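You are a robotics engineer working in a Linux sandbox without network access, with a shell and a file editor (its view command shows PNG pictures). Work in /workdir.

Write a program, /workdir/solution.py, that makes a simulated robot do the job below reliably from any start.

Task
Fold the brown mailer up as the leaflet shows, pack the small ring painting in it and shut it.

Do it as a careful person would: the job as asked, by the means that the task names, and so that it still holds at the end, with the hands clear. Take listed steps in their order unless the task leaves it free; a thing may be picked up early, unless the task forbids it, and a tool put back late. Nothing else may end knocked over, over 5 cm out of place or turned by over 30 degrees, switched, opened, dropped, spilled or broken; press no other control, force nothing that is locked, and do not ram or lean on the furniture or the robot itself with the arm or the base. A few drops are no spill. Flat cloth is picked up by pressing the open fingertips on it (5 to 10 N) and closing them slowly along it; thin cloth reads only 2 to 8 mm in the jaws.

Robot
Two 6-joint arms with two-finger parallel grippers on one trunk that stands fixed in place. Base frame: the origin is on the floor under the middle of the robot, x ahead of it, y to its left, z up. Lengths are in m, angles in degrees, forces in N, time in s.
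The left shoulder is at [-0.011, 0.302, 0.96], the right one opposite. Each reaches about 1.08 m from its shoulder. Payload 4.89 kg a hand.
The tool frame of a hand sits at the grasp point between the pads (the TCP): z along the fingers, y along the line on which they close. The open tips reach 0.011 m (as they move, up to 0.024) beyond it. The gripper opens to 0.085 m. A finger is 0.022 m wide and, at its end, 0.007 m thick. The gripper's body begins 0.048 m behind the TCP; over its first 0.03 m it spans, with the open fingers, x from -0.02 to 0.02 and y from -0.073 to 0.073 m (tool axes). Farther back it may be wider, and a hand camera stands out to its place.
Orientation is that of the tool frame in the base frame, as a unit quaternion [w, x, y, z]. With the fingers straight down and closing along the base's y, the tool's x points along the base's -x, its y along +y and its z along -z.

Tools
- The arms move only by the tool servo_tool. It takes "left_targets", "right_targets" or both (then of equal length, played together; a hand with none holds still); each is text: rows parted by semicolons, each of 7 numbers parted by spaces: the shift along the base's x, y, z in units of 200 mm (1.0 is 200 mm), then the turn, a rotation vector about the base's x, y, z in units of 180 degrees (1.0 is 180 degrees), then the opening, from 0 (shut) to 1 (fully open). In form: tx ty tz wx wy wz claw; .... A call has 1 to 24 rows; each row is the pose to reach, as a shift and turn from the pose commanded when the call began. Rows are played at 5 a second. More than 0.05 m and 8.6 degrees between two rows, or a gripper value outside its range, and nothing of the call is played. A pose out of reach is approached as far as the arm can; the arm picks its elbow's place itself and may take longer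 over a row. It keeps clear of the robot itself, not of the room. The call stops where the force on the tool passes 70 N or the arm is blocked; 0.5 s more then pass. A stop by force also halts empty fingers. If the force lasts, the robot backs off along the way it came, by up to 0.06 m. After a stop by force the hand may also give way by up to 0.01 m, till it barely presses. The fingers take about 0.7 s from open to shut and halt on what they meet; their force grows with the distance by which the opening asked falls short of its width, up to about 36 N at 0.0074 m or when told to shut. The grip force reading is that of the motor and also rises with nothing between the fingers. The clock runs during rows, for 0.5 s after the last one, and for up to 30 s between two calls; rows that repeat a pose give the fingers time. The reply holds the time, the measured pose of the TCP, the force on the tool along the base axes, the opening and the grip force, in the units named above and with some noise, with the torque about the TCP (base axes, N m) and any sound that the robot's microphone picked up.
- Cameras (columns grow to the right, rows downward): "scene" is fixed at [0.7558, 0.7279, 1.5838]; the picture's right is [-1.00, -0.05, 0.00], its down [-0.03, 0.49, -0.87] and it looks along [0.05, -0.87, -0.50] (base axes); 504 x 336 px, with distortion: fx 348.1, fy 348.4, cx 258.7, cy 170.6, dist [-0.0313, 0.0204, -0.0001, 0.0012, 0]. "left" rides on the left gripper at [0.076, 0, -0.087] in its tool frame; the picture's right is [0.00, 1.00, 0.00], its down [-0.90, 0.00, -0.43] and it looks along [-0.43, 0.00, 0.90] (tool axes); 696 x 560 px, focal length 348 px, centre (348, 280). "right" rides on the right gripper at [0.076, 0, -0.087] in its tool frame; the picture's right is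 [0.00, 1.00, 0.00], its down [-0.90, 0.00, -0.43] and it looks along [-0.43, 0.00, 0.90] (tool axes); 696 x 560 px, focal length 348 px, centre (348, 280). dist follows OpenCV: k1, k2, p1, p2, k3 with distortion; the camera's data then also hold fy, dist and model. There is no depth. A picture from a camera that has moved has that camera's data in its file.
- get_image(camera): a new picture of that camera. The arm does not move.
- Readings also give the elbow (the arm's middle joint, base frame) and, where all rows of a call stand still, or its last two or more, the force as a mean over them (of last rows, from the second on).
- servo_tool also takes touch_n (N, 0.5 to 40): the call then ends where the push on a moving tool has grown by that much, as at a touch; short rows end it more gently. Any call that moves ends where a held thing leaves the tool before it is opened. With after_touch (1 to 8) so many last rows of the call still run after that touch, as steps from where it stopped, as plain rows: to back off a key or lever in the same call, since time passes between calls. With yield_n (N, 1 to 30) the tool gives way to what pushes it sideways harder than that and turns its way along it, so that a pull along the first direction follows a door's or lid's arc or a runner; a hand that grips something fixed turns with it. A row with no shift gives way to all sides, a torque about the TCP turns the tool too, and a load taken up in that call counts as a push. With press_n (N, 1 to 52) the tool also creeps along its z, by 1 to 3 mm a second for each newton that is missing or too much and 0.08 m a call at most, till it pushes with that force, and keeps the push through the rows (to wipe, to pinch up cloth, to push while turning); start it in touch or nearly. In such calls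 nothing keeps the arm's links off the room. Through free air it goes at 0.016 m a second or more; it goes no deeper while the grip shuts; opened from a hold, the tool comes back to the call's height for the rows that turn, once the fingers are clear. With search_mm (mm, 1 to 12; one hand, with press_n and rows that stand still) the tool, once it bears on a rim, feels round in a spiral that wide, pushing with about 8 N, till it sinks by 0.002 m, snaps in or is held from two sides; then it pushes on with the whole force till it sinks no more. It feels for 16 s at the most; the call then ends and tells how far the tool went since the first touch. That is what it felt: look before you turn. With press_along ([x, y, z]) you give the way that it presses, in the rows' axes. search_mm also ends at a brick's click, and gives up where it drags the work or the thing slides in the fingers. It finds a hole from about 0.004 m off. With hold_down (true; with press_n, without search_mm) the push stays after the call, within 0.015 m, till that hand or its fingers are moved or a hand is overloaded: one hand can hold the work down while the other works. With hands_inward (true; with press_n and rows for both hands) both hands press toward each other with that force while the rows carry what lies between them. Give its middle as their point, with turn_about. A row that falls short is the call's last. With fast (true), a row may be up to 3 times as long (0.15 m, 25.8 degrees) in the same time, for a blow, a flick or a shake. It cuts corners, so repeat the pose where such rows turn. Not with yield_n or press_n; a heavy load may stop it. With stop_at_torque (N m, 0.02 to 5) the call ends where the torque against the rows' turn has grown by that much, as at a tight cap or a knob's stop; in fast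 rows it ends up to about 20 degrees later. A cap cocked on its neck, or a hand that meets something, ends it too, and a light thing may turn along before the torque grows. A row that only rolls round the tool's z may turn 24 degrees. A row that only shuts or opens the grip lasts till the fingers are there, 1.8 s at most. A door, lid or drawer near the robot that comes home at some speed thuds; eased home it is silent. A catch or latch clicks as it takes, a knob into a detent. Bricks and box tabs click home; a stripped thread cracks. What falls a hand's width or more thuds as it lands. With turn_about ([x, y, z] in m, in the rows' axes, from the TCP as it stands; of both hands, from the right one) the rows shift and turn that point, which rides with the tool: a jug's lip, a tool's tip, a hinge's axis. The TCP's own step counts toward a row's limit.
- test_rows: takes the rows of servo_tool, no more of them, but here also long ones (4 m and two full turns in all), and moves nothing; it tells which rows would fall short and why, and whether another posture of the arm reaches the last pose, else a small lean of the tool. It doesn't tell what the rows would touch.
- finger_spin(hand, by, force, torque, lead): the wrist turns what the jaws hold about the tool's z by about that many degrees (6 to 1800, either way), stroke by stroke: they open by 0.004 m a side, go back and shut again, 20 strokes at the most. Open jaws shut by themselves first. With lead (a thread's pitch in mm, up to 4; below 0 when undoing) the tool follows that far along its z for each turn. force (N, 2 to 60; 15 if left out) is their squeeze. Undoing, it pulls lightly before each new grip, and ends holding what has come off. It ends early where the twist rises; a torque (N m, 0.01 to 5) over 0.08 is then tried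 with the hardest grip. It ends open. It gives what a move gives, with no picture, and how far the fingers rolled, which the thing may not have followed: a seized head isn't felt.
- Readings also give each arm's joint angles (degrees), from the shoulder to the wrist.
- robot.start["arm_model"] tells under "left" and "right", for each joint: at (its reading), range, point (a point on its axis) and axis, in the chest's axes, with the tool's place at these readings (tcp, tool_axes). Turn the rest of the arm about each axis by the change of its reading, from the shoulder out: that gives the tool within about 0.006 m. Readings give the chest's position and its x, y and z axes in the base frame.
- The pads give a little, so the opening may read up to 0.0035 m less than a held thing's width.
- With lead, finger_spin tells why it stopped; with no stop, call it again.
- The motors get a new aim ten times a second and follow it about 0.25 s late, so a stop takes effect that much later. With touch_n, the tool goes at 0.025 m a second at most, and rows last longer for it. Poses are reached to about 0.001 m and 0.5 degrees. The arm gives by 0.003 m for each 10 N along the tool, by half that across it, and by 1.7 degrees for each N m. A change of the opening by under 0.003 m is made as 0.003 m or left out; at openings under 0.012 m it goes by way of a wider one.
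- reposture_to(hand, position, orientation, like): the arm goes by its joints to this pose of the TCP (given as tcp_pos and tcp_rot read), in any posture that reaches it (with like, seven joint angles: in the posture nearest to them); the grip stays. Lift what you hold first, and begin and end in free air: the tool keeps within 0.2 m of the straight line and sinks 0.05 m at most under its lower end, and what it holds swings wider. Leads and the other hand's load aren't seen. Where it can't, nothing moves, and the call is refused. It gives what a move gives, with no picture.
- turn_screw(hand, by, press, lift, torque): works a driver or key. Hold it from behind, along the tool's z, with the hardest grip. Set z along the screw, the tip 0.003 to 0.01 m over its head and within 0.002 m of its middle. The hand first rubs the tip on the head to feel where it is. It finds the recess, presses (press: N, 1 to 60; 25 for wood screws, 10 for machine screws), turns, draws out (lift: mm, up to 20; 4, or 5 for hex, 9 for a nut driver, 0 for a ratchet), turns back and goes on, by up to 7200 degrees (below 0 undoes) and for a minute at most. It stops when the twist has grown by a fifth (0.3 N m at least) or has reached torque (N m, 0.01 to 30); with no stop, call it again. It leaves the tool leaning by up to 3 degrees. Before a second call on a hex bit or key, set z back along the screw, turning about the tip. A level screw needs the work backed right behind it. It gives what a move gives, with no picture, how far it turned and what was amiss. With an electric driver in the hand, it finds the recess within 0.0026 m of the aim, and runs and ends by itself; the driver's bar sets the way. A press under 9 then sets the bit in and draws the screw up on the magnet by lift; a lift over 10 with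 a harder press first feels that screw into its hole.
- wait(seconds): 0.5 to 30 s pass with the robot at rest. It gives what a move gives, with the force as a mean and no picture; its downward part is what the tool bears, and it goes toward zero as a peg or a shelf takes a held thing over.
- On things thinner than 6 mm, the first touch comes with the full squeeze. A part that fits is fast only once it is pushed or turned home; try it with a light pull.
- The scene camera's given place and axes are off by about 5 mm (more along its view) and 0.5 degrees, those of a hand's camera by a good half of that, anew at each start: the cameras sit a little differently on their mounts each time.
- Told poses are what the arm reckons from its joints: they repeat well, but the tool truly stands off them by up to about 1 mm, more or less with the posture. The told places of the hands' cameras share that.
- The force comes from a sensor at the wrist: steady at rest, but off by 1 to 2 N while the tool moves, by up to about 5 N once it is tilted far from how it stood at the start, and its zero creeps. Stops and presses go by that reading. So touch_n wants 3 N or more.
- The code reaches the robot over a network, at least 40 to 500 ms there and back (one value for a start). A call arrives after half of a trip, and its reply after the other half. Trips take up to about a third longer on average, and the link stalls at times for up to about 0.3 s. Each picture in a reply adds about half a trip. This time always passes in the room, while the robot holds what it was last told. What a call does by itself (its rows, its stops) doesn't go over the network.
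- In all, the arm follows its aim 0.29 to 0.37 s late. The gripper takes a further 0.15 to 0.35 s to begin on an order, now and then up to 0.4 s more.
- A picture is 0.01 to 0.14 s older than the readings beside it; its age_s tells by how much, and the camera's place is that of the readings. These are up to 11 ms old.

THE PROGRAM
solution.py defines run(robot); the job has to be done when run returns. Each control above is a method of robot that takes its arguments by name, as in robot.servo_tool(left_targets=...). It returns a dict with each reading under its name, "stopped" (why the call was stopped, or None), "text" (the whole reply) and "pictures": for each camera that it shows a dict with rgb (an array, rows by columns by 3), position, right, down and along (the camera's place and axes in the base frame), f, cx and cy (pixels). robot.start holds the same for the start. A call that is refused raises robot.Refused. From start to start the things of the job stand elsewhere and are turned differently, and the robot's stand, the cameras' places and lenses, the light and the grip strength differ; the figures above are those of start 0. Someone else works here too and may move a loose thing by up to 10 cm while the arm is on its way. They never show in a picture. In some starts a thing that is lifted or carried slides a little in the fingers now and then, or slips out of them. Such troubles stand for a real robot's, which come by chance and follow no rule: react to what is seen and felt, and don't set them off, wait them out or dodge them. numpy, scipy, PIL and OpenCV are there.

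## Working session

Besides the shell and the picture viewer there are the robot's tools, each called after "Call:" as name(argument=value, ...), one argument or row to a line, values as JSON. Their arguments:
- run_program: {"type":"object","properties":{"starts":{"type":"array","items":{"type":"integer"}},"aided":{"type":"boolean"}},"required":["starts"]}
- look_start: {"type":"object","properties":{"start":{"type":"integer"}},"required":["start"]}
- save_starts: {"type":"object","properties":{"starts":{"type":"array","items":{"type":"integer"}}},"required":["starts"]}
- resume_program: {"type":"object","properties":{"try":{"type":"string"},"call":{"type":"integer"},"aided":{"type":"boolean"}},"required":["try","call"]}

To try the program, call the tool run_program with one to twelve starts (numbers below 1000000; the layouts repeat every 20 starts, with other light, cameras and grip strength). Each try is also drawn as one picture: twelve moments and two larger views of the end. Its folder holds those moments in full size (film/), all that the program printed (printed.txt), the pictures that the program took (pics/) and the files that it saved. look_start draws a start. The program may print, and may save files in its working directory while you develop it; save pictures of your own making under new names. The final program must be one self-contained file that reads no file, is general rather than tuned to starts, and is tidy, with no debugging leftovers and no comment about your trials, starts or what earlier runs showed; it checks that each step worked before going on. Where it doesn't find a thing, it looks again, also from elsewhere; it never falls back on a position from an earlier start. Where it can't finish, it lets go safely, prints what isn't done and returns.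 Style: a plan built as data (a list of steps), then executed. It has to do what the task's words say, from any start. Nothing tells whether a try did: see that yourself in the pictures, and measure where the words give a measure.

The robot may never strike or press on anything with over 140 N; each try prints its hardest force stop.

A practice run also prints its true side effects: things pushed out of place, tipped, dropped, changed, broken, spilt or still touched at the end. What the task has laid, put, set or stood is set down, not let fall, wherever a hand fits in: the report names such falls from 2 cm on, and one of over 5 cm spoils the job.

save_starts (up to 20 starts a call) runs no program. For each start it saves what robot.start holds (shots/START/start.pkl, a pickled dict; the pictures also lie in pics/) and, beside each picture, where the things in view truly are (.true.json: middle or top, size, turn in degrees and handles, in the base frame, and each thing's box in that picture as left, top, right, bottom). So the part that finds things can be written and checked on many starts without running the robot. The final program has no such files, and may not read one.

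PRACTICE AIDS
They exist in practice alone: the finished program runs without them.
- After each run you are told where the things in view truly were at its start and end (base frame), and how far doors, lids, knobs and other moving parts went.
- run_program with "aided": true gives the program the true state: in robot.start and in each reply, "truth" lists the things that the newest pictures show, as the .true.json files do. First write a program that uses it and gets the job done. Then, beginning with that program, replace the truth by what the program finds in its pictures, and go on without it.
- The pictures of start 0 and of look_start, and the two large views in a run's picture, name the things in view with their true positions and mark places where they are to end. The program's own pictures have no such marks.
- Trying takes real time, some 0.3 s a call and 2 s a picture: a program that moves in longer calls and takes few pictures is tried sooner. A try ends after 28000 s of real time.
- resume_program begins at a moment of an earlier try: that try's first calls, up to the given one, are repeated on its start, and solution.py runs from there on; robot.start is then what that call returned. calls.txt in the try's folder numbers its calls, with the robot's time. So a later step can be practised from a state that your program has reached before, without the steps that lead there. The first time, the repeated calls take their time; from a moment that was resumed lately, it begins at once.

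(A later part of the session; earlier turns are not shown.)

```bash
cd /workdir && ls && wc -l src/*.py && cat src/10_geo.py src/20_rig.py
```

```text
__pycache__
bak
base0.py
coll.py
devlib.py
ed.py
edge0.py
edges.json
exp
fake.py
fakeall.sh
geo.py
lg.sh
lib.py
lp.sh
mk.sh
mont.py
old
ov.py
pics
pv.py
py
runs
shots
solution.py
src
start0
v
   96 src/10_geo.py
  305 src/20_rig.py
   87 src/30_model.py
  347 src/40_sight.py
  164 src/50_poses.py
   74 src/60_job.py
  254 src/70_moving.py
  188 src/80_skills.py
   76 src/90_plan.py
 1591 total
import itertools
from collections import namedtuple

import cv2
import numpy as np
from scipy import ndimage, optimize
from scipy.spatial import distance
from scipy.spatial.transform import Rotation

# ---------------------------------------------------------------- geometry

UP = np.array([0.0, 0.0, 1.0])
MM = 0.001


class Trouble(Exception):
    """A step did not work and cannot be put right."""


def unit(v):
    v = np.asarray(v, float)
    return v / np.linalg.norm(v)


def cosd(angle):
    return np.cos(np.radians(angle))


def sind(angle):
    return np.sin(np.radians(angle))


def wrap(angle):
    return (angle + 180.0) % 360.0 - 180.0


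def heading(angle):
    return np.array([cosd(angle), sind(angle), 0.0])


def bearing(v):
    return np.degrees(np.arctan2(v[1], v[0]))


def turning(axis, angle):
    """Rotation matrix for `angle` degrees about the unit vector `axis`."""
    x, y, z = axis
    k = np.array([[0, -z, y], [z, 0, -x], [-y, x, 0]])
    return np.eye(3) + sind(angle) * k + (1 - cosd(angle)) * k @ k


def cross(a, b):
    return np.array([a[1] * b[2] - a[2] * b[1], a[2] * b[0] - a[0] * b[2], a[0] * b[1] - a[1] * b[0]])


def angle_about(axis, a, b):
    """The turn (degrees) about the unit vector `axis` that takes `a` toward `b`."""
    return np.degrees(np.arctan2(axis @ cross(a, b), a @ b - (a @ axis) * (b @ axis)))


def rotvec(matrix):
    return Rotation.from_matrix(matrix).as_rotvec()


def from_rotvec(vector):
    return Rotation.from_rotvec(vector).as_matrix()


def tool_axes(fingers, camera_side):
    """Tool orientation from the way the fingers point and the side the camera is on."""
    z = unit(fingers)
    x = unit(camera_side - z * (camera_side @ z))
    return np.column_stack([x, cross(z, x), z])


class Frame:
    """A level frame on the counter; local coordinates are in mm."""

    def __init__(self, origin, yaw):
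        self.origin = np.array(origin, float)
        self.yaw = yaw
        self.axes = turning(UP, yaw)
        self.u, self.v = self.axes[:, 0], self.axes[:, 1]

    def at(self, u, v, z=0.0):
        return self.to_base([u, v, z])

    def to_base(self, points):
        return self.origin + MM * np.asarray(points, float) @ self.axes.T

    def to_local(self, points):
        return (np.asarray(points, float) - self.origin) @ self.axes / MM

    def shifted(self, u, v, turn=0.0):
        return Frame(self.at(u, v), self.yaw + turn)


# ---------------------------------------------------------------- the robot

FULL_OPEN = 85.0        # mm
PAD_HALF_WIDTH = 11.0   # mm
TIP_THICKNESS = 7.0     # mm
CAMERA_PLACE = np.array([0.076, 0.0, -0.087])
CAMERA_TILT = 25.4      # degrees between a hand camera's view and its fingers
ROW_SHIFT = 0.045       # m
ROW_TURN = 7.9          # degrees
ROWS_PER_CALL = 22
ARM_GAP = 35.0          # mm that the robot keeps between its arms
AMPLE_ROOM = 9.0        # room is counted in degrees to a joint's limit, or in half the mm to a thing

# Balls that cover an arm: (count, radius) for each link from the foot out, and (x, y, z, radius)
# in the tool's axes for the gripper behind its fingers. Radii and places are in mm.
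LINK_BALLS = [(2, 75), (2, 75), (6, 60), (2, 65), (7, 48), (2, 50), (2, 50), (3, 42)]
GRIPPER_BALLS = np.array([(0, 45, -60, 22), (0, -45, -60, 22), (0, 0, -68, 22), (48, 0, -98, 18), (78, 0, -96, 20)])
BODY_RADII = np.r_[[radius for count, radius in LINK_BALLS for _ in range(count)], GRIPPER_BALLS[:, 3]]


def tip_reach(opening):
    """How far (mm) the fingertips stand beyond the TCP at this opening (mm)."""
    return np.sqrt(57.5 ** 2 - (opening / 2 - 5.7) ** 2) - 33.0


def tip_pose(point, axes, opening=0.0):
    """The pose (TCP in m, tool axes, opening in mm) that puts the middle of the fingertips on `point`."""
    return point - MM * tip_reach(opening) * axes[:, 2], axes, opening


def finger_balls(opening):
    half, tip = opening / 2, tip_reach(opening)
    return np.array([(0, side * y, z, radius) for side in (1, -1)
                     for y, z, radius in ((half + 4, tip - 9, 12), (half + 12, tip - 34, 20))])


def moved(pose, shift):
    return pose[0] + shift, pose[1], pose[2]


def opened(pose, opening):
    return pose[0], pose[1], opening


def backed(pose, way):
    """The pose drawn back along the fingers by `way` mm."""
    return moved(pose, -MM * way * pose[1][:, 2])


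def densify(start, poses, shift=ROW_SHIFT, turn=ROW_TURN):
    """Rows that lead from `start` through `poses` in steps no longer than given."""
    rows = []
    for pose in poses:
        step, spin = pose[0] - start[0], rotvec(pose[1] @ start[1].T)
        count = int(max(1, np.ceil(np.linalg.norm(step) / shift - 1e-6),
                        np.ceil(np.degrees(np.linalg.norm(spin)) / turn - 1e-6)))
        for part in np.arange(1, count + 1) / count:
            rows.append((start[0] + part * step, from_rotvec(part * spin) @ start[1], pose[2]))
        start = pose
    return rows


class Arm:
    """Kinematics of one arm, used to choose between ways of doing a move."""

    def __init__(self, model, chest):
        self.used = [i for i, axis in enumerate(model["axis"]) if np.any(axis)]
        self.zero = np.array(model["at"])[self.used]
        self.range = np.array(model["range"])[self.used]
        self.points = np.array(model["point"])[self.used] + chest
        self.axes = np.array([unit(model["axis"][i]) for i in self.used])
        self.tcp = np.array(model["tcp"]) + chest
        self.tool = np.array(model["tool_axes"]).T
        self.base = self.points[0]

    def forward(self, joints):
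        """TCP, tool axes, and the point and axis of every joint."""
        turn, shift, points, axes = np.eye(3), np.zeros(3), [], []
        for point, axis, angle in zip(self.points, self.axes, joints - self.zero):
            points.append(turn @ point + shift)
            axes.append(turn @ axis)
            turn = turn @ turning(axis, angle)
            shift = points[-1] - turn @ point
        return turn @ self.tcp + shift, turn @ self.tool, np.array(points), np.array(axes)

    def solve(self, pose):
        """The joint angles that give the pose in the arm's present posture, or None if it is too far."""
        p, a = self.points, self.axes
        centre = p[4] + a[4] * ((p[5] - p[4]) @ a[4])
        spin = pose[1] @ self.tool.T
        wrist = pose[0] + spin @ (centre - self.tcp) - p[0]
        offset = (centre - p[0]) @ a[1] / np.hypot(wrist[0], wrist[1])
        if abs(offset) >= 1:
            return None
        across = np.sign(cross(centre - p[0], a[1])[2]) * np.degrees(np.arccos(offset))
        pan = angle_about(a[0], a[1], heading(bearing(wrist) + across))
        undo = turning(a[0], -pan)
        wrist, spin = undo @ wrist + p[0], undo @ spin
        pitch = angle_about(a[1], cross(a[1], a[5]), cross(a[1], spin @ a[5]))
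        pitched = turning(a[1], pitch)
        yaw = angle_about(a[4], a[5], pitched.T @ spin @ a[5])
        roll = angle_about(a[5], a[4], (pitched @ turning(a[4], yaw)).T @ spin @ a[4])
        upper, fore, span = (v - a[1] * (v @ a[1]) for v in
                             (p[2] - p[1], p[3] - p[2], wrist - pitched @ (centre - p[3]) - p[1]))
        bend = (span @ span - upper @ upper - fore @ fore) / (2 * np.sqrt((upper @ upper) * (fore @ fore)))
        if abs(bend) >= 1:
            return None
        bent = angle_about(a[1], upper, fore)
        elbow = np.sign(bent) * np.degrees(np.arccos(bend)) - bent
        lift = angle_about(a[1], upper + turning(a[1], elbow) @ fore, span)
        change = [pan, lift, elbow * (a[2] @ a[1]), (pitch - lift - elbow) * (a[3] @ a[1]), yaw, roll]
        middle = self.range.mean(axis=1)
        return middle + wrap(self.zero + change - middle)

    def slack(self, joints):
        """Degrees left to the nearest joint limit or to the wrist's singularity."""
        wrist = min(abs(joints[4]), 180 - abs(joints[4])) - 10
        return min((joints - self.range[:, 0]).min(), (self.range[:, 1] - joints).min(), wrist)

    def body(self, joints):
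        """Centres of the balls that cover the arm and its gripper; their radii are BODY_RADII."""
        tcp, tool, p, axes = self.forward(joints)
        elbow = p[2] + axes[2] * ((p[1] - p[2]) @ axes[2])
        chain = np.array([p[0] - 0.15 * UP, p[0], p[1], elbow, p[2], p[3], p[4], p[5], tcp - 0.1 * tool[:, 2]])
        links = [chain[i] + np.outer(np.arange(1, count + 1) / count, chain[i + 1] - chain[i])
                 for i, (count, _) in enumerate(LINK_BALLS)]
        return np.vstack(links + [tcp + MM * GRIPPER_BALLS[:, :3] @ tool.T])


class Room:
    """What the arms keep clear of. The edge's frame has u along the counter's edge and v into it."""

    def __init__(self):
        self.edge = None
        self.things = {}    # name -> points that cover it

    def gap_to_counter(self, centres, radii):
        local = self.edge.to_local(centres)
        return (np.hypot(np.minimum(local[:, 1], 0), np.maximum(local[:, 2], 0)) - radii).min()

    def gap_to_things(self, centres, radii):
        return min([(distance.cdist(centres, points).min(axis=1) / MM - radii).min()
                    for points in self.things.values()], default=np.inf)


class Hand:
    """One arm with its gripper and camera."""

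    def __init__(self, robot, name, room):
        self.robot, self.name, self.room, self.other = robot, name, room, None
        self.arm = Arm(robot.start["arm_model"][name], np.array(robot.start["chest position"]))
        self.reply = robot.start
        self.pose = self.home = self.measured(min(FULL_OPEN, self.width))
        self.busy = False               # at work, so that it cannot make way for the other hand
        self.load = np.empty((0, 4))    # balls that cover what is carried, as GRIPPER_BALLS
        self.sounds = ""
        self.mount, self.brown = np.zeros(6), None  # the camera's error, and the tint of card in it

    def read(self, key):
        return self.reply[f"{self.name}_{key}"]

    def measured(self, opening):
        w, x, y, z = self.read("tcp_rot")
        return np.array(self.read("tcp_pos")), Rotation.from_quat([x, y, z, w]).as_matrix(), opening

    @property
    def width(self):
        return self.read("gripper_width") / MM

    @property
    def tip(self):
        place, axes, _ = self.measured(0)
        return place + MM * tip_reach(self.width) * axes[:, 2]

    @property
    def joints(self):
        return np.array(self.read("joint angles"))[self.arm.used]

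    @property
    def force(self):
        return np.array(self.reply.get(f"{self.name}_mean force", self.read("ft_force")))

    def play(self, rows, **options):
        """Play rows, in as many calls as they need; tell why they stopped early, if they did."""
        while rows:
            chunk, rows = rows[:ROWS_PER_CALL], rows[ROWS_PER_CALL:]
            text = ";".join(
                " ".join(f"{x:.5f}" for x in (*(p - self.pose[0]) / 0.2,
                                              *rotvec(axes @ self.pose[1].T) / np.pi, opening / FULL_OPEN))
                for p, axes, opening in chunk)
            self.reply = self.robot.servo_tool(**{f"{self.name}_targets": text}, **options)
            self.sounds += f" {self.reply.get('heard', '')}"
            why = self.reply["stopped"]
            self.pose = self.measured(chunk[-1][2]) if why or "press_n" in options else chunk[-1]
            if any("out of reach" in key for key in self.reply):
                self.pose = self.measured(chunk[-1][2])
                if np.linalg.norm(self.pose[0] - chunk[-1][0]) > 0.012:
                    return "out of reach"
                rows = densify(self.pose, rows[:1]) + rows[1:]
            if why and "left the tool" in why and not len(self.load):
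                # Card that pried the fingers apart has sprung free: nothing was lost.
                row = int(why.split("row")[1].split()[0])
                rows = densify(self.pose, chunk[row - 1:row]) + chunk[row:] + rows
            elif why:
                return why
        return None

    def move(self, *poses, shift=ROW_SHIFT, settle=0):
        """Go through the poses on straight lines; the move has to run to its end."""
        rows = densify(self.pose, poses, shift)
        why = self.play(rows + rows[-1:] * settle)
        if why:
            raise Trouble(f"the {self.name} hand was stopped ({why})")

    def touch(self, pose, force):
        """Move toward the pose until the tool meets something; tell whether it did."""
        return self.play(densify(self.pose, [pose]), touch_n=force) is not None

    def approach(self, pose):
        """Go to the pose, giving up at the first touch."""
        if self.touch(pose, 9):
            raise Trouble(f"the {self.name} hand met something on its way")

    def grip(self, opening):
        """Open or shut the fingers where they are."""
        self.play([opened(self.pose, opening)] * 3)

    def press(self, force, *poses, hold=False):
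        """Push down with this force, where the hand is or along the poses."""
        rows = densify(self.pose, poses, shift=0.009) or [self.pose] * 6
        self.play(rows, press_n=force, press_along=[0, 0, -1], hold_down=hold)

    def rise(self, height):
        """Go straight up by `height` mm from a press, and take the aim from where the tool then is."""
        self.move(moved(self.pose, UP * height * MM), settle=1)
        self.pose = self.measured(self.pose[2])

    def room_at(self, poses, beside=None, in_air=False):
        """The least room that the poses leave, with the other arm at the joint angles `beside`, if given.

        In the air the fingers and their load count too, and so do the things on the counter.
        """
        room, last = np.inf, None
        other = None if beside is None else self.other.arm.body(beside)
        for pose in poses:
            joints = self.arm.solve(pose)
            if joints is None or (last is not None and np.abs(joints - last).max() > 150):
                return -np.inf
            centres, radii, last = self.arm.body(joints), BODY_RADII, joints
            gap = np.inf
            if other is not None:
                gap = (distance.cdist(centres, other) / MM - radii[:, None] - radii).min() - ARM_GAP
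            if in_air:
                balls = np.vstack([finger_balls(pose[2]), self.load])
                centres = np.vstack([centres, pose[0] + MM * balls[:, :3] @ pose[1].T])
                radii = np.r_[radii, balls[:, 3]]
                gap = min(gap, self.room.gap_to_things(centres[12:], radii[12:]))
            gap = min(gap, self.room.gap_to_counter(centres[4:], radii[4:]))
            room = min(room, self.arm.slack(joints), gap / 2)
        return room

    def swing(self, start, goal):
        """Rows along the straight line to `goal`, the wrist turning the way its joints allow."""
        first, last = self.arm.solve(start), self.arm.solve(goal)
        if first is None or last is None:
            return densify(start, [goal])
        count = int(np.abs(last - first).max() // 30) + 1
        return densify(start, [(start[0] + part * (goal[0] - start[0]),
                                self.arm.forward(first + part * (last - first))[1], goal[2])
                               for part in np.arange(1, count) / count] + [goal])

    def route(self, goal):
        """The shortest rows to `goal` through free air that leave ample room, or None if there are none."""
        def room(rows):
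            return self.room_at(rows, self.other.joints, in_air=True)

        if self.room_at([goal], self.other.joints) < 0:
            return None
        ends = min(AMPLE_ROOM, room([self.pose]), room([goal])) - 1
        detours = [MM * (up * UP - out * self.room.edge.v) for out, up in
                   ((0, 0), (0, 70), (0, 150), (0, 240), (110, 0), (110, 130), (220, 60), (220, 240))]
        best, most = None, min(0, ends)
        for first, last in sorted(itertools.product(detours, detours), key=lambda pair: np.abs(pair).sum()):
            start, end = moved(self.pose, first), moved(goal, last)
            rows = densify(self.pose, [start] * int(first.any())) + self.swing(start, end)
            rows += densify(end, [goal] * int(last.any()))
            left = room(densify(self.pose, rows, shift=0.025))
            if left > most:
                best, most = rows, left
            if most >= ends and best:
                break
        return best

    def travel(self, goal, *then, settle=0):
        """Go to `goal` through free air, and on through the poses `then`. An idle arm makes way if need be."""
        rows = self.route(goal)
        for hand in [self] if self.other.busy else [self.other, self]:
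            if rows is None:
                hand.move(*hand.route(opened(hand.home, hand.pose[2])) or [])
                rows = self.route(goal)
        if rows is None:
            raise Trouble(f"the {self.name} arm finds no way to where it is needed")
        self.busy = True
        self.move(*rows, *then, settle=settle)
```

```bash
cd /workdir && cat src/30_model.py src/40_sight.py
```

```text
# ---------------------------------------------------------------- the mailer

# The flat blank in mm: u runs along the base, v toward the lid. Side +1 lies at +u, side -1 at -u.
CARD = 3.0
BASE_U, BASE_V, WALL = 93.2, 61.5, 53.0
LID_U, LID_HINGE_V, FLAP_HINGE_V = 82.0, 114.5, 234.0
BLANK_MIDDLE = np.array([0.0, 58.0, 0.0])


def mirrored(half):
    return half + [(-u, v) for u, v in reversed(half)]


def make_panels():
    """name -> (parent, point on the hinge, hinge axis, outline); a positive angle folds inward."""
    notch = [(10.5 * cosd(a), -114.5 + 10.5 * sind(a)) for a in (0, 30, 60, 85)]
    flap_corner = [(56 + 22 * cosd(a), 259.3 + 22 * sind(a)) for a in (0, 22, 45, 68, 90)]
    panels = {
        "base": (None, None, None, mirrored([(BASE_U, -BASE_V), (BASE_U, BASE_V)])),
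        "front": ("base", (0, -BASE_V), (-1, 0), mirrored(notch[::-1] + [(90, -114.5), (90, -BASE_V)])),
        "back": ("base", (0, BASE_V), (1, 0), mirrored([(90, BASE_V), (90, LID_HINGE_V)])),
        "lid": ("back", (0, LID_HINGE_V), (1, 0), mirrored([(LID_U, LID_HINGE_V), (LID_U, FLAP_HINGE_V)])),
        "flap": ("lid", (0, FLAP_HINGE_V), (1, 0), mirrored([(78, FLAP_HINGE_V)] + flap_corner)),
    }
    ear = [(90, 64.3), (144, 64.3), (147.8, 68.5), (147.8, 96.8), (123.5, 110.3), (90, 112.4)]
    sides = {
        "front ear": ("front", 90, [(u, -v) for u, v in reversed(ear)]),
        "back ear": ("back", 90, ear),
        "outer": ("base", BASE_U, [(BASE_U, -63.3), (146.2, -63.3), (146.2, 63.3), (BASE_U, 63.3)]),
        "top": ("outer", 146.2, [(146.2, -59), (153.1, -58.7), (153.1, 58.7), (146.2, 59)]),
        "inner": ("top", 153.1, [(153.1, -58.7), (205, -55.8), (205, 55.8), (153.1, 58.7)]),
        "wing": ("lid", LID_U, [(LID_U, 117.5), (90, 119), (101, 127.5), (112, 141), (126.7, 167.5),
                                (126.7, 212), (LID_U, 228)]),
    }
    for side in (1, -1):
        for name, (parent, hinge_u, outline) in sides.items():
            parent = (parent, side) if parent in sides else parent
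            panels[name, side] = (parent, (side * hinge_u, 0), (0, -side),
                                  [(side * u, v) for u, v in outline][::side])
    return panels


PANELS = make_panels()


def fold(angles):
    """name -> (rotation, shift) that takes flat coordinates (z from the underside) to folded ones."""
    placed = {"base": (np.eye(3), np.zeros(3))}
    for name, (parent, point, axis, _) in PANELS.items():
        if parent is not None:
            turn, shift = placed[parent]
            pivot, own = np.array([*point, CARD / 2]), turning([*axis, 0], angles.get(name, 0.0))
            placed[name] = turn @ own, turn @ (pivot - own @ pivot) + shift
    return placed



def cover(outline, step):
    """Points inside and round a polygon, about `step` apart."""
    corners = np.array(outline, np.float32)
    grid = itertools.product(*[np.arange(low + step / 2, high, step)
                               for low, high in zip(corners.min(axis=0), corners.max(axis=0))])
    inside = [p for p in grid if cv2.pointPolygonTest(corners, (float(p[0]), float(p[1])), False) > 0]
    return np.vstack([np.reshape(inside, (-1, 2)), along_outline(outline, step)[0]])


def along_outline(outline, step):
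    """Points round a polygon, about `step` apart, and the way the outline runs at each."""
    points, ways = [], []
    for a, b in zip(np.array(outline), np.roll(outline, -1, axis=0)):
        count = int(np.ceil(np.linalg.norm(b - a) / step))
        points += [a + (b - a) * (i + 0.5) / count for i in range(count)]
        ways += [unit(b - a)] * count
    return np.array(points), np.array(ways)


def at_height(points, height):
    return np.c_[points, np.full(len(points), height)]


CARD_COVER = {name: at_height(cover(panel[3], 16), CARD / 2) for name, panel in PANELS.items()}


def card_points(folds):
    """Points that cover the mailer, in its own frame."""
    return np.vstack([CARD_COVER[name] @ turn.T + shift for name, (turn, shift) in fold(folds).items()])


# ---------------------------------------------------------------- sight

PAINTING_LENGTH, PAINTING_HEIGHT, PAINTING_THICKNESS = 127.0, 89.0, 17.0
HOLDER_SEAT = 11.5      # mm from the counter to the lower edge of the painting in its holder


class View:
    """One picture of a hand's camera. `hand.mount` corrects the camera's told place (mm) and axes (degrees)."""

    def __init__(self, picture, hand):
        self.told_place = np.array(picture["position"])
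        self.told_axes = np.column_stack([picture["right"], picture["down"], picture["along"]])
        self.focal, self.centre, self.hand = picture["f"], np.array([picture["cx"], picture["cy"]]) - 0.5, hand
        rgb = cv2.GaussianBlur(picture["rgb"].astype(np.float32), (0, 0), 0.7) + 3
        self.tint = cv2.GaussianBlur(np.log(rgb[..., 0] / rgb[..., 2]), (0, 0), 0.7)
        self.light = rgb.mean(axis=2)
        self.seen = self.beside_robot(hand)
        self.light /= np.percentile(self.light[self.seen], 93)

    def camera(self):
        mount = self.hand.mount
        return (self.told_place + MM * self.told_axes @ mount[:3],
                self.told_axes @ from_rotvec(np.radians(mount[3:])))

    def project(self, points):
        place, axes = self.camera()
        local = (points - place) @ axes
        return self.centre + self.focal * local[:, :2] / np.maximum(local[:, 2:], 0.01)

    def on_level(self, pixels, height):
        """Where the rays through these pixels meet a level plane; rays that miss it end far away."""
        place, axes = self.camera()
        rays = at_height((pixels - self.centre) / self.focal, 1.0) @ axes.T
        return place + rays * (height - place[2]) / np.minimum(rays[:, 2:], -0.05)

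    def beside_robot(self, hand):
        """The part of the picture that neither the hand's own fingers nor the other arm hide."""
        hidden = np.zeros(self.light.shape, np.uint8)
        place, axes, _ = hand.measured(0)
        half, tip = hand.width / 2, tip_reach(hand.width)
        blocks = [((-19, 19), (-24, 24), (-65, -53))]
        for side in (1, -1):
            blocks += [((-11, 11), side * np.array([half, half + 8]), (tip - 20, tip)),
                       ((-11, 11), side * np.array([half, half + 13]), (tip - 46, tip - 20)),
                       ((-16, 16), side * np.array([0.8 * half, half + 30]), (-65, tip - 46)),
                       ((-19, 19), side * np.array([0.55 * half, half + 30]), (-65, tip - 58))]
        for block in blocks:
            corners = self.project(place + MM * np.array(list(itertools.product(*block))) @ axes.T)
            cv2.fillConvexPoly(hidden, cv2.convexHull(corners.astype(np.int32)), 1)
        other = hand.other
        place, axes, _ = other.measured(0)
        fingers = finger_balls(other.width)
        centres = np.vstack([other.arm.body(other.joints), place + MM * fingers[:, :3] @ axes.T])
        depths = (centres - self.told_place) @ self.told_axes[:, 2] / MM
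        for pixel, depth, radius in zip(self.project(centres), depths, np.r_[BODY_RADII, fingers[:, 3]]):
            if depth > 1.5 * radius:
                cv2.circle(hidden, tuple(int(x) for x in pixel), int(1.2 * self.focal * radius / depth), 1, -1)
        return cv2.dilate(hidden, np.ones((17, 17), np.uint8)) == 0

    def over_counter(self, edge):
        rows, columns = np.indices(self.light.shape)
        ground = self.on_level(np.c_[columns.ravel(), rows.ravel()], edge.origin[2])
        return (edge.to_local(ground)[:, 1] > 2).reshape(self.light.shape)


def sample(image, pixels):
    """The image's values at these pixels; zero outside it."""
    pixels = np.asarray(pixels)
    return ndimage.map_coordinates(image, [pixels[..., 1], pixels[..., 0]], output=np.float32, order=1)


def soft(value, threshold, width):
    """-1 well below the threshold, 1 well above it."""
    return np.clip((value - threshold) / width, -1, 1)


def card_tint(view):
    """How brown the card is in this camera: the browner of the two kinds of bright pixels."""
    tints = view.tint[view.seen & (view.light > 0.45)]
    split = np.percentile(tints, [50, 99]).mean()
    for _ in range(10):
        brown = np.median(tints[tints > split])
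        split = (brown + np.median(tints[tints <= split])) / 2
    return brown


def card_evidence(view, edge):
    """1 where the picture shows card, -1 where it shows something else, 0 where it shows nothing."""
    brown = soft(view.tint, view.hand.brown - 0.19, 0.07)
    lit = np.minimum(brown, soft(view.light, 0.36, 0.06))
    return view.seen * (lit if edge is None else np.where(view.over_counter(edge), brown, lit))


def painting_evidence(view, edge):
    """The same for the painting, the darkest thing on the counter. Its wooden holder hides part of it."""
    dark = -soft(view.light, 0.37, 0.05)
    return view.seen * np.where(view.over_counter(edge), dark, np.minimum(dark, 0)) * (view.tint < view.hand.brown - 0.1)


def counter_evidence(view):
    """The same for the counter's pale top."""
    return view.seen * np.minimum(-soft(view.tint, view.hand.brown - 0.19, 0.07), soft(view.light, 0.62, 0.06))


def find_edges(view, evidence, pixels, normals, reach):
    """How far along each outward normal the thing's edge lies; NaN where the picture shows none."""
    steps = np.arange(-reach - 4, reach + 4.1, 0.5)
    lines = pixels[:, None] + steps[:, None] * normals[:, None]
    drop = np.r_[np.ones(8), 0, -np.ones(8)] / 8
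    score = ndimage.correlate1d(sample(evidence, lines), drop)[:, 8:-8] - 0.2 * np.abs(steps[8:-8]) / reach
    best = score.argmax(axis=1)
    slope = np.abs(np.gradient(sample(view.light, lines), axis=1))
    near = best[:, None] + np.arange(3, 14)
    weights = np.take_along_axis(slope, near, axis=1) ** 3 + 1e-12
    return np.where(score.max(axis=1) > 1.15, (weights * steps[near]).sum(axis=1) / weights.sum(axis=1), np.nan)


class Shape:
    """A thing made of flat parts. A state (mm, degrees) holds x, y, z, yaw and the angles that `arrange` uses."""

    def __init__(self, outlines, thickness, arrange):
        self.arrange, self.faces, self.rims = arrange, {}, {}
        for name, outline in outlines.items():
            below, above = at_height(outline, 0.0), at_height(outline, thickness)
            walls = [np.array([below[i - 1], below[i], above[i], above[i - 1]]) for i in range(len(outline))]
            self.faces[name] = [below, above] + (walls if thickness > CARD else [])
            points, ways = zip(*[along_outline(face, 5) for face in self.faces[name]])
            self.rims[name] = np.vstack(points), np.vstack(ways)

    def placed(self, state):
        frame = frame_of(state)
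        return {name: (MM * frame.axes @ turn, frame.to_base(shift))
                for name, (turn, shift) in self.arrange(state).items()}

    def rim(self, state):
        """Points along all edges of the shape, and for each a point a little farther along its edge."""
        parts = [(*self.rims[name], turn, shift) for name, (turn, shift) in self.placed(state).items()]
        return (np.vstack([points @ turn.T + shift for points, _, turn, shift in parts]),
                np.vstack([(points + ways) @ turn.T + shift for points, ways, turn, shift in parts]))

    def mask(self, view, state, scale=1.0):
        faces = [face @ turn.T + shift for name, (turn, shift) in self.placed(state).items()
                 for face in self.faces[name]]
        pixels = np.clip((view.project(np.vstack(faces)) + 0.5) * scale - 0.5, -2e4, 2e4)
        mask = np.zeros([int(size * scale) for size in view.light.shape], np.uint8)
        for polygon in np.split((16 * pixels).astype(np.int32), np.cumsum([len(face) for face in faces])[:-1]):
            cv2.fillPoly(mask, [polygon], 1, shift=4)
        return mask

    def silhouette(self, view, state):
        """Which points of the rim bound the shape in the picture, their pixels and their outward normals."""
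        pixels, ahead = (view.project(points) for points in self.rim(state))
        ways = ahead - pixels
        lengths = np.linalg.norm(ways, axis=1, keepdims=True)
        normals = ways[:, ::-1] * [1, -1] / np.maximum(lengths, 1e-9)
        mask = self.mask(view, state, 3)
        free = [np.max([sample(mask, 3 * (pixels + side * way * normals) + 1) for way in (0.9, 3, 6)], axis=0) < 0.5
                for side in (1, -1)]
        normals *= np.where(free[0], 1, -1)[:, None]
        shown = sample(view.seen.astype(np.uint8), pixels + 4 * normals) > 0.9
        chosen = np.flatnonzero((free[0] != free[1]) & shown & (lengths[:, 0] > 0.25))
        return chosen, pixels[chosen], normals[chosen]

    def match(self, view, evidence, guesses, keys):
        """The state, near the best of the guesses, that covers most of the evidence."""
        half, quarter = (cv2.resize(evidence.astype(np.float32), None, fx=scale, fy=scale,
                                    interpolation=cv2.INTER_AREA) for scale in (0.5, 0.25))

        def score(state):
            return float((half * self.mask(view, state, 0.5)).sum())

        def slide(state):
            covered = cv2.matchTemplate(np.pad(quarter, 30), self.mask(view, state, 0.25).astype(np.float32),
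                                        cv2.TM_CCORR)
            middle = self.rim(state)[0].mean(axis=0)
            pixel = view.project(middle[None]) + 4 * (np.array(cv2.minMaxLoc(covered)[3]) - 30)
            shift = (view.on_level(pixel, middle[2])[0] - middle) / MM
            return {**state, "x": state["x"] + shift[0], "y": state["y"] + shift[1]}

        def climb(state):
            best = score(state)
            for step in (16, 8, 4):
                gained = True
                while gained:
                    gained = False
                    for key, way in itertools.product(keys, (step, -step)):
                        trial = {**state, key: state[key] + (way / 2 if key == "yaw" else way)}
                        value = score(trial)
                        if value > best:
                            state, best, gained = trial, value, True
            return state

        return max(map(climb, sorted(map(slide, guesses), key=score)[-4:]), key=score)

    def fit(self, shown, state, spreads, mount=None, reaches=(10, 5, 3, 3)):
        """Move the state's values named in `spreads` till the silhouette lies on the edges in the pictures.

        `shown` holds pairs of a view and its evidence. A camera's `mount`, if given, is corrected too.
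        Returns the state and the share of the silhouette that lies on an edge.
        """
        keys = list(spreads)
        start = np.r_[[state[key] for key in keys], [] if mount is None else np.zeros(6)]
        spread = np.r_[list(spreads.values()), [] if mount is None else [3, 3, 3, 0.3, 0.3, 0.3]]

        def at(values):
            if mount is not None:
                mount[:] = values[len(keys):]
            return {**state, **dict(zip(keys, values))}

        def misses(values):
            points = self.rim(at(values))[0]
            return np.concatenate([((view.project(points[chosen]) - goals) * normals).sum(axis=1)
                                   for view, chosen, goals, normals in found])

        values = start if mount is None else np.r_[start[:len(keys)], mount]
        for reach in reaches:
            found, count = [], 0
            for view, evidence in shown:
                chosen, pixels, normals = self.silhouette(view, at(values))
                offsets = find_edges(view, evidence, pixels, normals, reach)
                good, count = np.isfinite(offsets), count + len(chosen)
                found.append((view, chosen[good], (pixels + offsets[:, None] * normals)[good], normals[good]))
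            miss = misses(values)
            slopes = np.array([(misses(values + 0.1 * nudge) - miss) / 0.1 for nudge in np.eye(len(values))]).T
            change = np.zeros(len(values))
            for _ in range(8):
                weighted = slopes.T / (1 + ((miss + slopes @ change) / (0.25 * reach)) ** 2)
                change = -np.linalg.solve(weighted @ slopes + np.diag(spread ** -2.0),
                                          weighted @ miss + (values - start) / spread ** 2)
            values = values + change
        share = (np.abs(misses(values)) < 1.5).sum() / max(count, 40 * len(shown))
        return at(values), share


def frame_of(state):
    return Frame(MM * np.array([state["x"], state["y"], state["z"]]), state["yaw"])


def state_of(frame, angles):
    return {**dict(zip("xyz", frame.origin / MM)), "yaw": frame.yaw, **angles}


def lean_painting(state):
    """The painting stands on the frame's u axis, `lean` degrees from lying flat toward +v."""
    turn = turning([1, 0, 0], state["lean"])
    return {"painting": (turn, turn @ [0, 0, -PAINTING_THICKNESS / 2])}


MAILER = Shape({name: panel[3] for name, panel in PANELS.items()}, CARD, fold)
PAINTING = Shape({"painting": mirrored([(PAINTING_LENGTH / 2, 0), (PAINTING_LENGTH / 2, PAINTING_HEIGHT)])},
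                 PAINTING_THICKNESS, lean_painting)


def blobs(evidence, opening=5):
    """The pixels of each connected patch of evidence, the largest first."""
    patches = cv2.morphologyEx((evidence > 0).astype(np.uint8), cv2.MORPH_OPEN, np.ones((opening, opening)))
    count, labels, stats, _ = cv2.connectedComponentsWithStats(patches)
    return [np.argwhere(labels == label)[:, ::-1]
            for label in sorted(range(1, count), key=lambda label: -stats[label, cv2.CC_STAT_AREA])[:4]]


def guesses_on(view, pixels, state, middle, yaws):
    """States at these yaws that put the shape's point `middle` (in its own frame) on the middle of a patch."""
    spot = np.median(view.on_level(pixels, MM * (state["z"] + middle[2])), axis=0) / MM
    return [{**state, "yaw": yaw, **dict(zip("xy", spot - turning(UP, yaw) @ middle))} for yaw in yaws]


def find_blank(view):
    """The flat blank on a counter of unknown height, and the share of its outline that fits."""
    evidence = card_evidence(view, None)
    guesses = [guess for pixels in blobs(evidence)[:1] for drop in range(250, 650, 50)
               for guess in guesses_on(view, pixels, {"z": view.told_place[2] / MM - drop},
                                       BLANK_MIDDLE, range(0, 360, 15))]
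    if not guesses:
        return None, 0.0
    state = MAILER.match(view, evidence, guesses, ("x", "y", "z", "yaw"))
    return MAILER.fit([(view, evidence)], state, dict(x=50, y=50, z=50, yaw=20), reaches=(14, 10, 5, 3, 3))


def find_painting(views, edge):
    """The painting standing in its holder, and the share of its outline that fits."""
    shown = [(view, painting_evidence(view, edge)) for view in views]
    standing = {"z": edge.origin[2] / MM + HOLDER_SEAT, "lean": 90.0}
    found = [(None, 0.0)]
    for view, evidence in shown:
        for pixels in blobs(evidence * view.over_counter(edge)):
            if 300 < len(pixels) < 60000:
                guesses = guesses_on(view, pixels, standing, UP * PAINTING_HEIGHT / 2, range(0, 180, 15))
                state = PAINTING.match(view, evidence, guesses, ("x", "y", "yaw"))
                found.append(PAINTING.fit(shown, state, dict(x=20, y=20, yaw=15)))
    return max(found, key=lambda pair: pair[1])


def find_counter_edge(views, height, foot, rough=None):
    """The frame of the counter's front edge (near a `rough` one), its origin across from `foot`; or None."""
    points = []
    for view in views:
        evidence = counter_evidence(view)
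        rise = np.dstack(np.gradient(cv2.GaussianBlur(evidence.astype(np.float32), (0, 0), 3))[::-1])
        top = (evidence > 0).astype(np.uint8)
        pixels = np.argwhere(top > cv2.erode(top, np.ones((3, 3))))[::2, ::-1]
        normals = -rise[pixels[:, 1], pixels[:, 0]]
        normals /= np.linalg.norm(normals, axis=1, keepdims=True) + 1e-9
        beyond = sample(view.light, pixels + 22 * normals)
        offsets = find_edges(view, evidence, pixels, normals, 2)
        good = np.isfinite(offsets) & (beyond > 0) & (beyond < 0.4)
        points += list(view.on_level((pixels + offsets[:, None] * normals)[good], height))
    points = np.array([(p - foot)[:2] / MM for p in points if rough is None or abs(rough.to_local(p)[1]) < 50])
    if len(points) < 60:
        return None
    votes = [(np.histogram(points @ heading(way)[:2], bins=np.arange(0, 1500, 8))[0], way) for way in range(360)]
    counts, way = max(votes, key=lambda vote: vote[0].max())
    inward, depth = heading(way)[:2], 8 * counts.argmax() + 4
    for band in (10, 5, 3, 2):
        near = points[np.abs(points @ inward - depth) < band]
        if len(near) < 40:
            return None
        normal = np.linalg.svd(near - near.mean(axis=0), full_matrices=False)[2][1]
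        inward = normal * np.sign(normal @ inward)
        depth = near.mean(axis=0) @ inward
    return Frame([*(foot[:2] + MM * depth * inward), height], bearing(inward) - 90)


class Ground:
    """A map of the counter's top that tells where other things lie."""

    CELL = 10.0     # mm
    CORNER = np.array([-700.0, 0.0])

    def __init__(self, edge, views, blank):
        """A shadow or a tall thing hides a cell in some views only, so the views vote."""
        self.edge = edge
        cells = np.moveaxis(np.indices((190, 55)), 0, -1) * self.CELL + self.CORNER
        places = edge.to_base(at_height(cells.reshape(-1, 2), 0.0))
        votes = np.zeros(len(places))
        for view in views:
            free = 1 - cv2.dilate(MAILER.mask(view, blank), np.ones((15, 15), np.uint8))
            votes += sample(cv2.blur(counter_evidence(view), (7, 7)) * free, view.project(places))
        taken = (votes.reshape(cells.shape[:2]) < -0.1) & (cells[..., 1] > 15)
        self.gaps = self.CELL * (ndimage.distance_transform_edt(~ndimage.binary_opening(taken, np.ones((3, 3)))) - 0.5)

    def gap(self, points):
        """The least distance (mm) from these points, seen from above, to anything else on the counter."""
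        cells = (self.edge.to_local(points)[:, :2] - self.CORNER) / self.CELL
        return ndimage.map_coordinates(self.gaps, cells.T, order=1, mode="nearest").min()
```

```bash
cd /workdir && cat src/50_poses.py src/60_job.py
```

```text
# ---------------------------------------------------------------- poses of the hands

ENDS = {"front": -1, "back": 1}
WALL_OVERFOLD, EAR_OVERFOLD, WING_OVERFOLD = 143.0, 145.0, 150.0    # card springs back by about 65 degrees
PAINTING_LEAN = (-41.0, 72.0)   # v of its lower edge, and its angle, when it leans on the front wall


def dipping(way, pitch):
    """The unit vector that points `pitch` degrees below the level direction `way`."""
    return way * cosd(pitch) - UP * sind(pitch)


def vantage(target, azimuth, slant, span):
    """The camera `span` mm from the target, which it sees above the open fingers."""
    inward = -heading(azimuth)
    axes = tool_axes(dipping(inward, 108 - slant), -inward)
    return target - MM * span * dipping(inward, 90 - slant) - axes @ CAMERA_PLACE, axes, FULL_OPEN


def pinch(box, panel, folds, spot, way, camera, lift=0.0):
    """The pads on both faces of a panel. The tips' `spot` and the fingers' `way` are given on the flat blank."""
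    turn, shift = fold(folds)[panel]
    axes = box.axes @ turn @ tool_axes(heading(way), camera * heading(way + 90))
    return tip_pose(box.to_base(turn @ [*spot, CARD / 2] + shift + lift * UP), axes)


def ear_pinch(box, wall, angle):
    """The ear on side +1 is the handle by which a wall is folded."""
    end = ENDS[wall]
    return pinch(box, wall, {wall: angle}, (116, 85 * end), 180 + 30 * end, end, lift=1.0)


def floor_hold(box, side, height):
    """The shut fingers over the box's floor, leaning away from `side`, where the other hand works."""
    return tip_pose(box.at(-38 * side, -10, height), tool_axes(dipping(side * box.u, 70), -side * box.u))


def sweep(hinge, radius, angle, pitch, gap):
    """Where the shut fingertips, dipping by `pitch`, push an upright tab that has turned in by `angle`."""
    along, normal = np.array([cosd(angle), -sind(angle)]), np.array([sind(angle), cosd(angle)])
    stand_off = CARD / 2 + gap + PAD_HALF_WIDTH * abs(normal[1]) + TIP_THICKNESS * sind(pitch) * normal[0]
    return hinge + radius * along + stand_off * normal


def ear_push(box, side, end, angle, gap=0.0):
    u, v = sweep((90, BASE_V + 1), 42, angle, 42, gap)
    return tip_pose(box.at(side * u, end * v, 13), tool_axes(dipping(-side * box.u, 42), -box.v))


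def ear_hold(box, side, u, height, opening):
    """Each finger on top of one ear of this side."""
    return tip_pose(box.at(side * u, 0, height), tool_axes(dipping(-side * box.u, 82), side * box.u), opening)


def side_pose(box, side, u, height, pitch, opening=0.0):
    """At a side wall, with the pad's end of the lower, or outer, finger at `u` and `height`."""
    inward = -side * box.u
    middle = box.at(side * u, -8, height) + MM * opening / 2 * dipping(inward, pitch - 90)
    return tip_pose(middle, tool_axes(dipping(inward, pitch), -box.v), opening)


def side_raise(box, side):
    """From under the side panel: raise the outer wall, then open the fingers against it.

    The fingers slide toward the crease all the while, so that they do not lift the box.
    """
    poses = [side_pose(box, side, u, -20, 0) for u in (230, 193)]
    for angle in range(0, 91, 9):
        radius, under = 100 - 0.55 * angle, CARD / 2 + TIP_THICKNESS * cosd(angle)
        poses.append(side_pose(box, side, BASE_U + radius * cosd(angle) + under * sind(angle),
                               CARD / 2 + radius * sind(angle) - under * cosd(angle), 0))
    return poses + [side_pose(box, side, 95, 52 - opening / 5, -6, opening) for opening in range(12, 67, 9)]


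def side_roll(box, side, pitches):
    """The lower finger holds the outer wall; as the hand tips, the upper one rolls the inner wall over it."""
    return [side_pose(box, side, 95, 38, pitch, np.interp(pitch, (0, 90), (66, 45))) for pitch in pitches]


def side_squeeze(box, side):
    """Shut the fingers on the double wall while they sink along it."""
    stages = ((37, 15), (30, 11), (24, 9), (19, 9), (14, 9.5), (9, 10), (5, 10))
    return [side_pose(box, side, 95, height, 90, opening) for opening, height in stages for _ in range(2)]


def painting_grip(middle, along, up, tilt, opening=0.0):
    """The pads on the painting's faces near its top; the hand leans by `tilt` toward the end that `along` points to."""
    axes = tool_axes(-up * cosd(tilt) - along * sind(tilt), up * sind(tilt) - along * cosd(tilt))
    return opened(tip_pose(middle + MM * (min(38, tilt) * along + 27 * up), axes, PAINTING_THICKNESS), opening)


def leaning_grip(box, side, v, angle, lift, tilt, opening=0.0):
    """That grip when the painting's lower edge is `lift` mm over the floor at `v` and it leans to the front."""
    up, face = dipping(-box.v, -angle), dipping(box.v, angle - 90)
    middle = box.at(0, v, CARD + lift) + MM * (PAINTING_HEIGHT * up + PAINTING_THICKNESS * face) / 2
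    return painting_grip(middle, side * box.u, up, tilt, opening)


def painting_descent(box, side):
    """The painting's upper edge rests on one pad and slides down it while the hand comes upright."""
    poses = []
    for v, angle, pitch, opening, overlap in ((44, 45, 48, 21, 17), (46, 40, 57, 29, 14), (48, 34, 67, 37, 11),
                                              (50, 28, 76, 45, 9), (52, 22, 83, 52, 7), (53, 17, 87, 57, 5),
                                              (58, 12, 90, 62, 2)):
        edge = box.at(0, v, CARD) + MM * PAINTING_HEIGHT * dipping(-box.v, -angle)
        fingers, across = dipping(box.v, pitch), dipping(box.v, pitch - 90)
        poses.append(tip_pose(edge + MM * (overlap * fingers + opening / 2 * across),
                              tool_axes(fingers, -side * box.u), opening))
    return poses


UPRIGHT = {"front": 90.0, "back": 90.0}
WING_STYLES = {1: (25, 45), -1: (10, 15)}   # side -> the holding hand's lean and the pushing hand's dip


def lid_hold(box, side):
    """The upright lid held from above, leaning away from the wing on `side`."""
    return pinch(box, "lid", UPRIGHT, (-15 * side, 223), -90 + side * WING_STYLES[side][0], -side)


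def wing_push(box, side, angle, gap=0.0):
    pitch = WING_STYLES[side][1]
    u, v = sweep((LID_U, BASE_V), 31, angle, pitch, gap)
    return tip_pose(box.at(side * u, v, 120), tool_axes(dipping(-side * box.u, pitch), -box.v))


def tray_hold(box):
    return pinch(box, "front", UPRIGHT, (-42, -93), 60, 1)


def flap_pinch(box, lid, flap):
    return pinch(box, "flap", {**UPRIGHT, "lid": lid, "flap": flap}, (0, FLAP_HINGE_V + 10), -90, 1)


def roof_points(box, lid, flap):
    """Where the rear fingertip meets the lid, and the front one the flap, from outside."""
    placed = fold({**UPRIGHT, "lid": lid, "flap": flap})
    return [box.to_base(placed[name][0] @ [0, FLAP_HINGE_V + way, 0] + placed[name][1])
            for name, way in (("lid", -46), ("flap", 28))]


def roof_pose(box, lid, flap):
    """The open fingers astride the flap's crease: their opening sets the flap's angle, their place the lid's."""
    rear, front = roof_points(box, lid, flap)
    return tip_pose((rear + front) / 2, tool_axes(cross(box.u, front - rear), box.u),
                    np.linalg.norm(rear - front) / MM)


def one_finger(box, point, finger, pitch, opening):
    """The rear (-1) or front (+1) fingertip on `point`, the hand dipping toward the front."""
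    return tip_pose(point - finger * MM * opening / 2 * dipping(-box.v, pitch - 90),
                    tool_axes(dipping(-box.v, pitch), box.u), opening)


def lid_tuck(box):
    """Catch the flap, bend it under the lid and bring the lid down till the flap is behind the front wall."""
    caught = [one_finger(box, roof_points(box, lid, flap)[1] + MM * gap * dipping(box.v, -55), 1, pitch, 70)
              for lid, flap, pitch, gap in ((0, 55, 66, 25), (0, 55, 66, 2), (14, 62, 62, 0))]
    bent = [roof_pose(box, *angles) for angles in
            ((22, 75), (24, 90), (25, 105), (26, 122), (45, 122), (65, 122), (77, 120))]
    freed = [one_finger(box, roof_points(box, 77, 90)[0], -1, *stage) for stage in ((98, 54), (90, 70))]
    return caught + bent + freed


# ---------------------------------------------------------------- what the robot knows

class Job:
    """The hands, and what the right hand's camera has shown of the mailer, the painting and the counter."""

    def __init__(self, robot):
        self.robot, self.room = robot, Room()
        self.left, self.right = Hand(robot, "left", self.room), Hand(robot, "right", self.room)
        self.left.other, self.right.other = self.right, self.left
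        self.box, self.folds = None, {}
        self.painting, self.packed = None, None
        self.ground, self.first_views, self.height_felt = None, None, False
        self.stations = {}

    @property
    def edge(self):
        return self.room.edge

    def note_mailer(self, state):
        self.box, self.folds = frame_of(state), {name: state[name] for name in PANELS if name in state}
        self.room.things["mailer"] = self.box.to_base(card_points(self.folds))

    def note_painting(self, state):
        self.painting = state
        self.room.things["painting"] = PAINTING.rim(state)[0][::3]

    def picture(self, hand):
        return View(self.robot.get_image(camera=hand.name)["pictures"][hand.name], hand)

    def view_of(self, target, azimuth=-90, span=430):
        """A picture of the target, from as near to this azimuth (from the counter's edge) as the arm gets."""
        for turn, slant, more in sorted(itertools.product(range(-120, 121, 15), (18, 30, 42), (0, 100, 200)),
                                        key=lambda option: abs(option[0]) + 3 * option[1] + option[2]):
            pose = vantage(target, self.edge.yaw + azimuth + turn, slant, span + more)
            if self.right.room_at([pose], self.left.joints, in_air=True) > 5 and self.right.route(pose):
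                self.right.travel(pose, settle=1)
                self.left.busy = self.right.busy = False
                return self.picture(self.right)
        raise Trouble("the right hand's camera cannot get a view")

    def recognise(self, view, hoped):
        """The mailer's state in the picture, with or without the folds `hoped` for; None if it does not show."""
        return None

    def look(self, hoped=None):
        """Find the mailer anew, from elsewhere and farther off if need be."""
        middle = self.room.things["mailer"].mean(axis=0)
        for azimuth, span in ((-90, 430), (-45, 430), (-135, 430), (-90, 560)):
            state = self.recognise(self.view_of(middle, azimuth, span), hoped or {})
            if state:
                return self.note_mailer(state)
        raise Trouble("the mailer is not to be seen")

    def look_for_painting(self):
        """Find the painting in its holder, near where it was seen or else along the counter."""
        spots = [self.edge.at(along, 150) + MM * self.edge.to_local(self.box.origin)[0] * self.edge.u
                 for along in (-350, 350, -550, 550)]
        for spot in spots:
            for _ in range(2):
                spot = frame_of(self.painting).at(0, 0, 40) if self.painting else spot
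                self.painting, share = find_painting([self.view_of(spot, azimuth, 380) for azimuth in (-90, 0)],
                                                     self.edge)
                if share > 0.25:
                    return self.note_painting(self.painting)
                if share < 0.1:
                    self.painting = None
                    break
        raise Trouble("the painting is not to be seen")

    def confirm(self, hand, thing="mailer"):
        """Glance at the mailer before a hand closes in: it has to lie where it was seen."""
        return None
```

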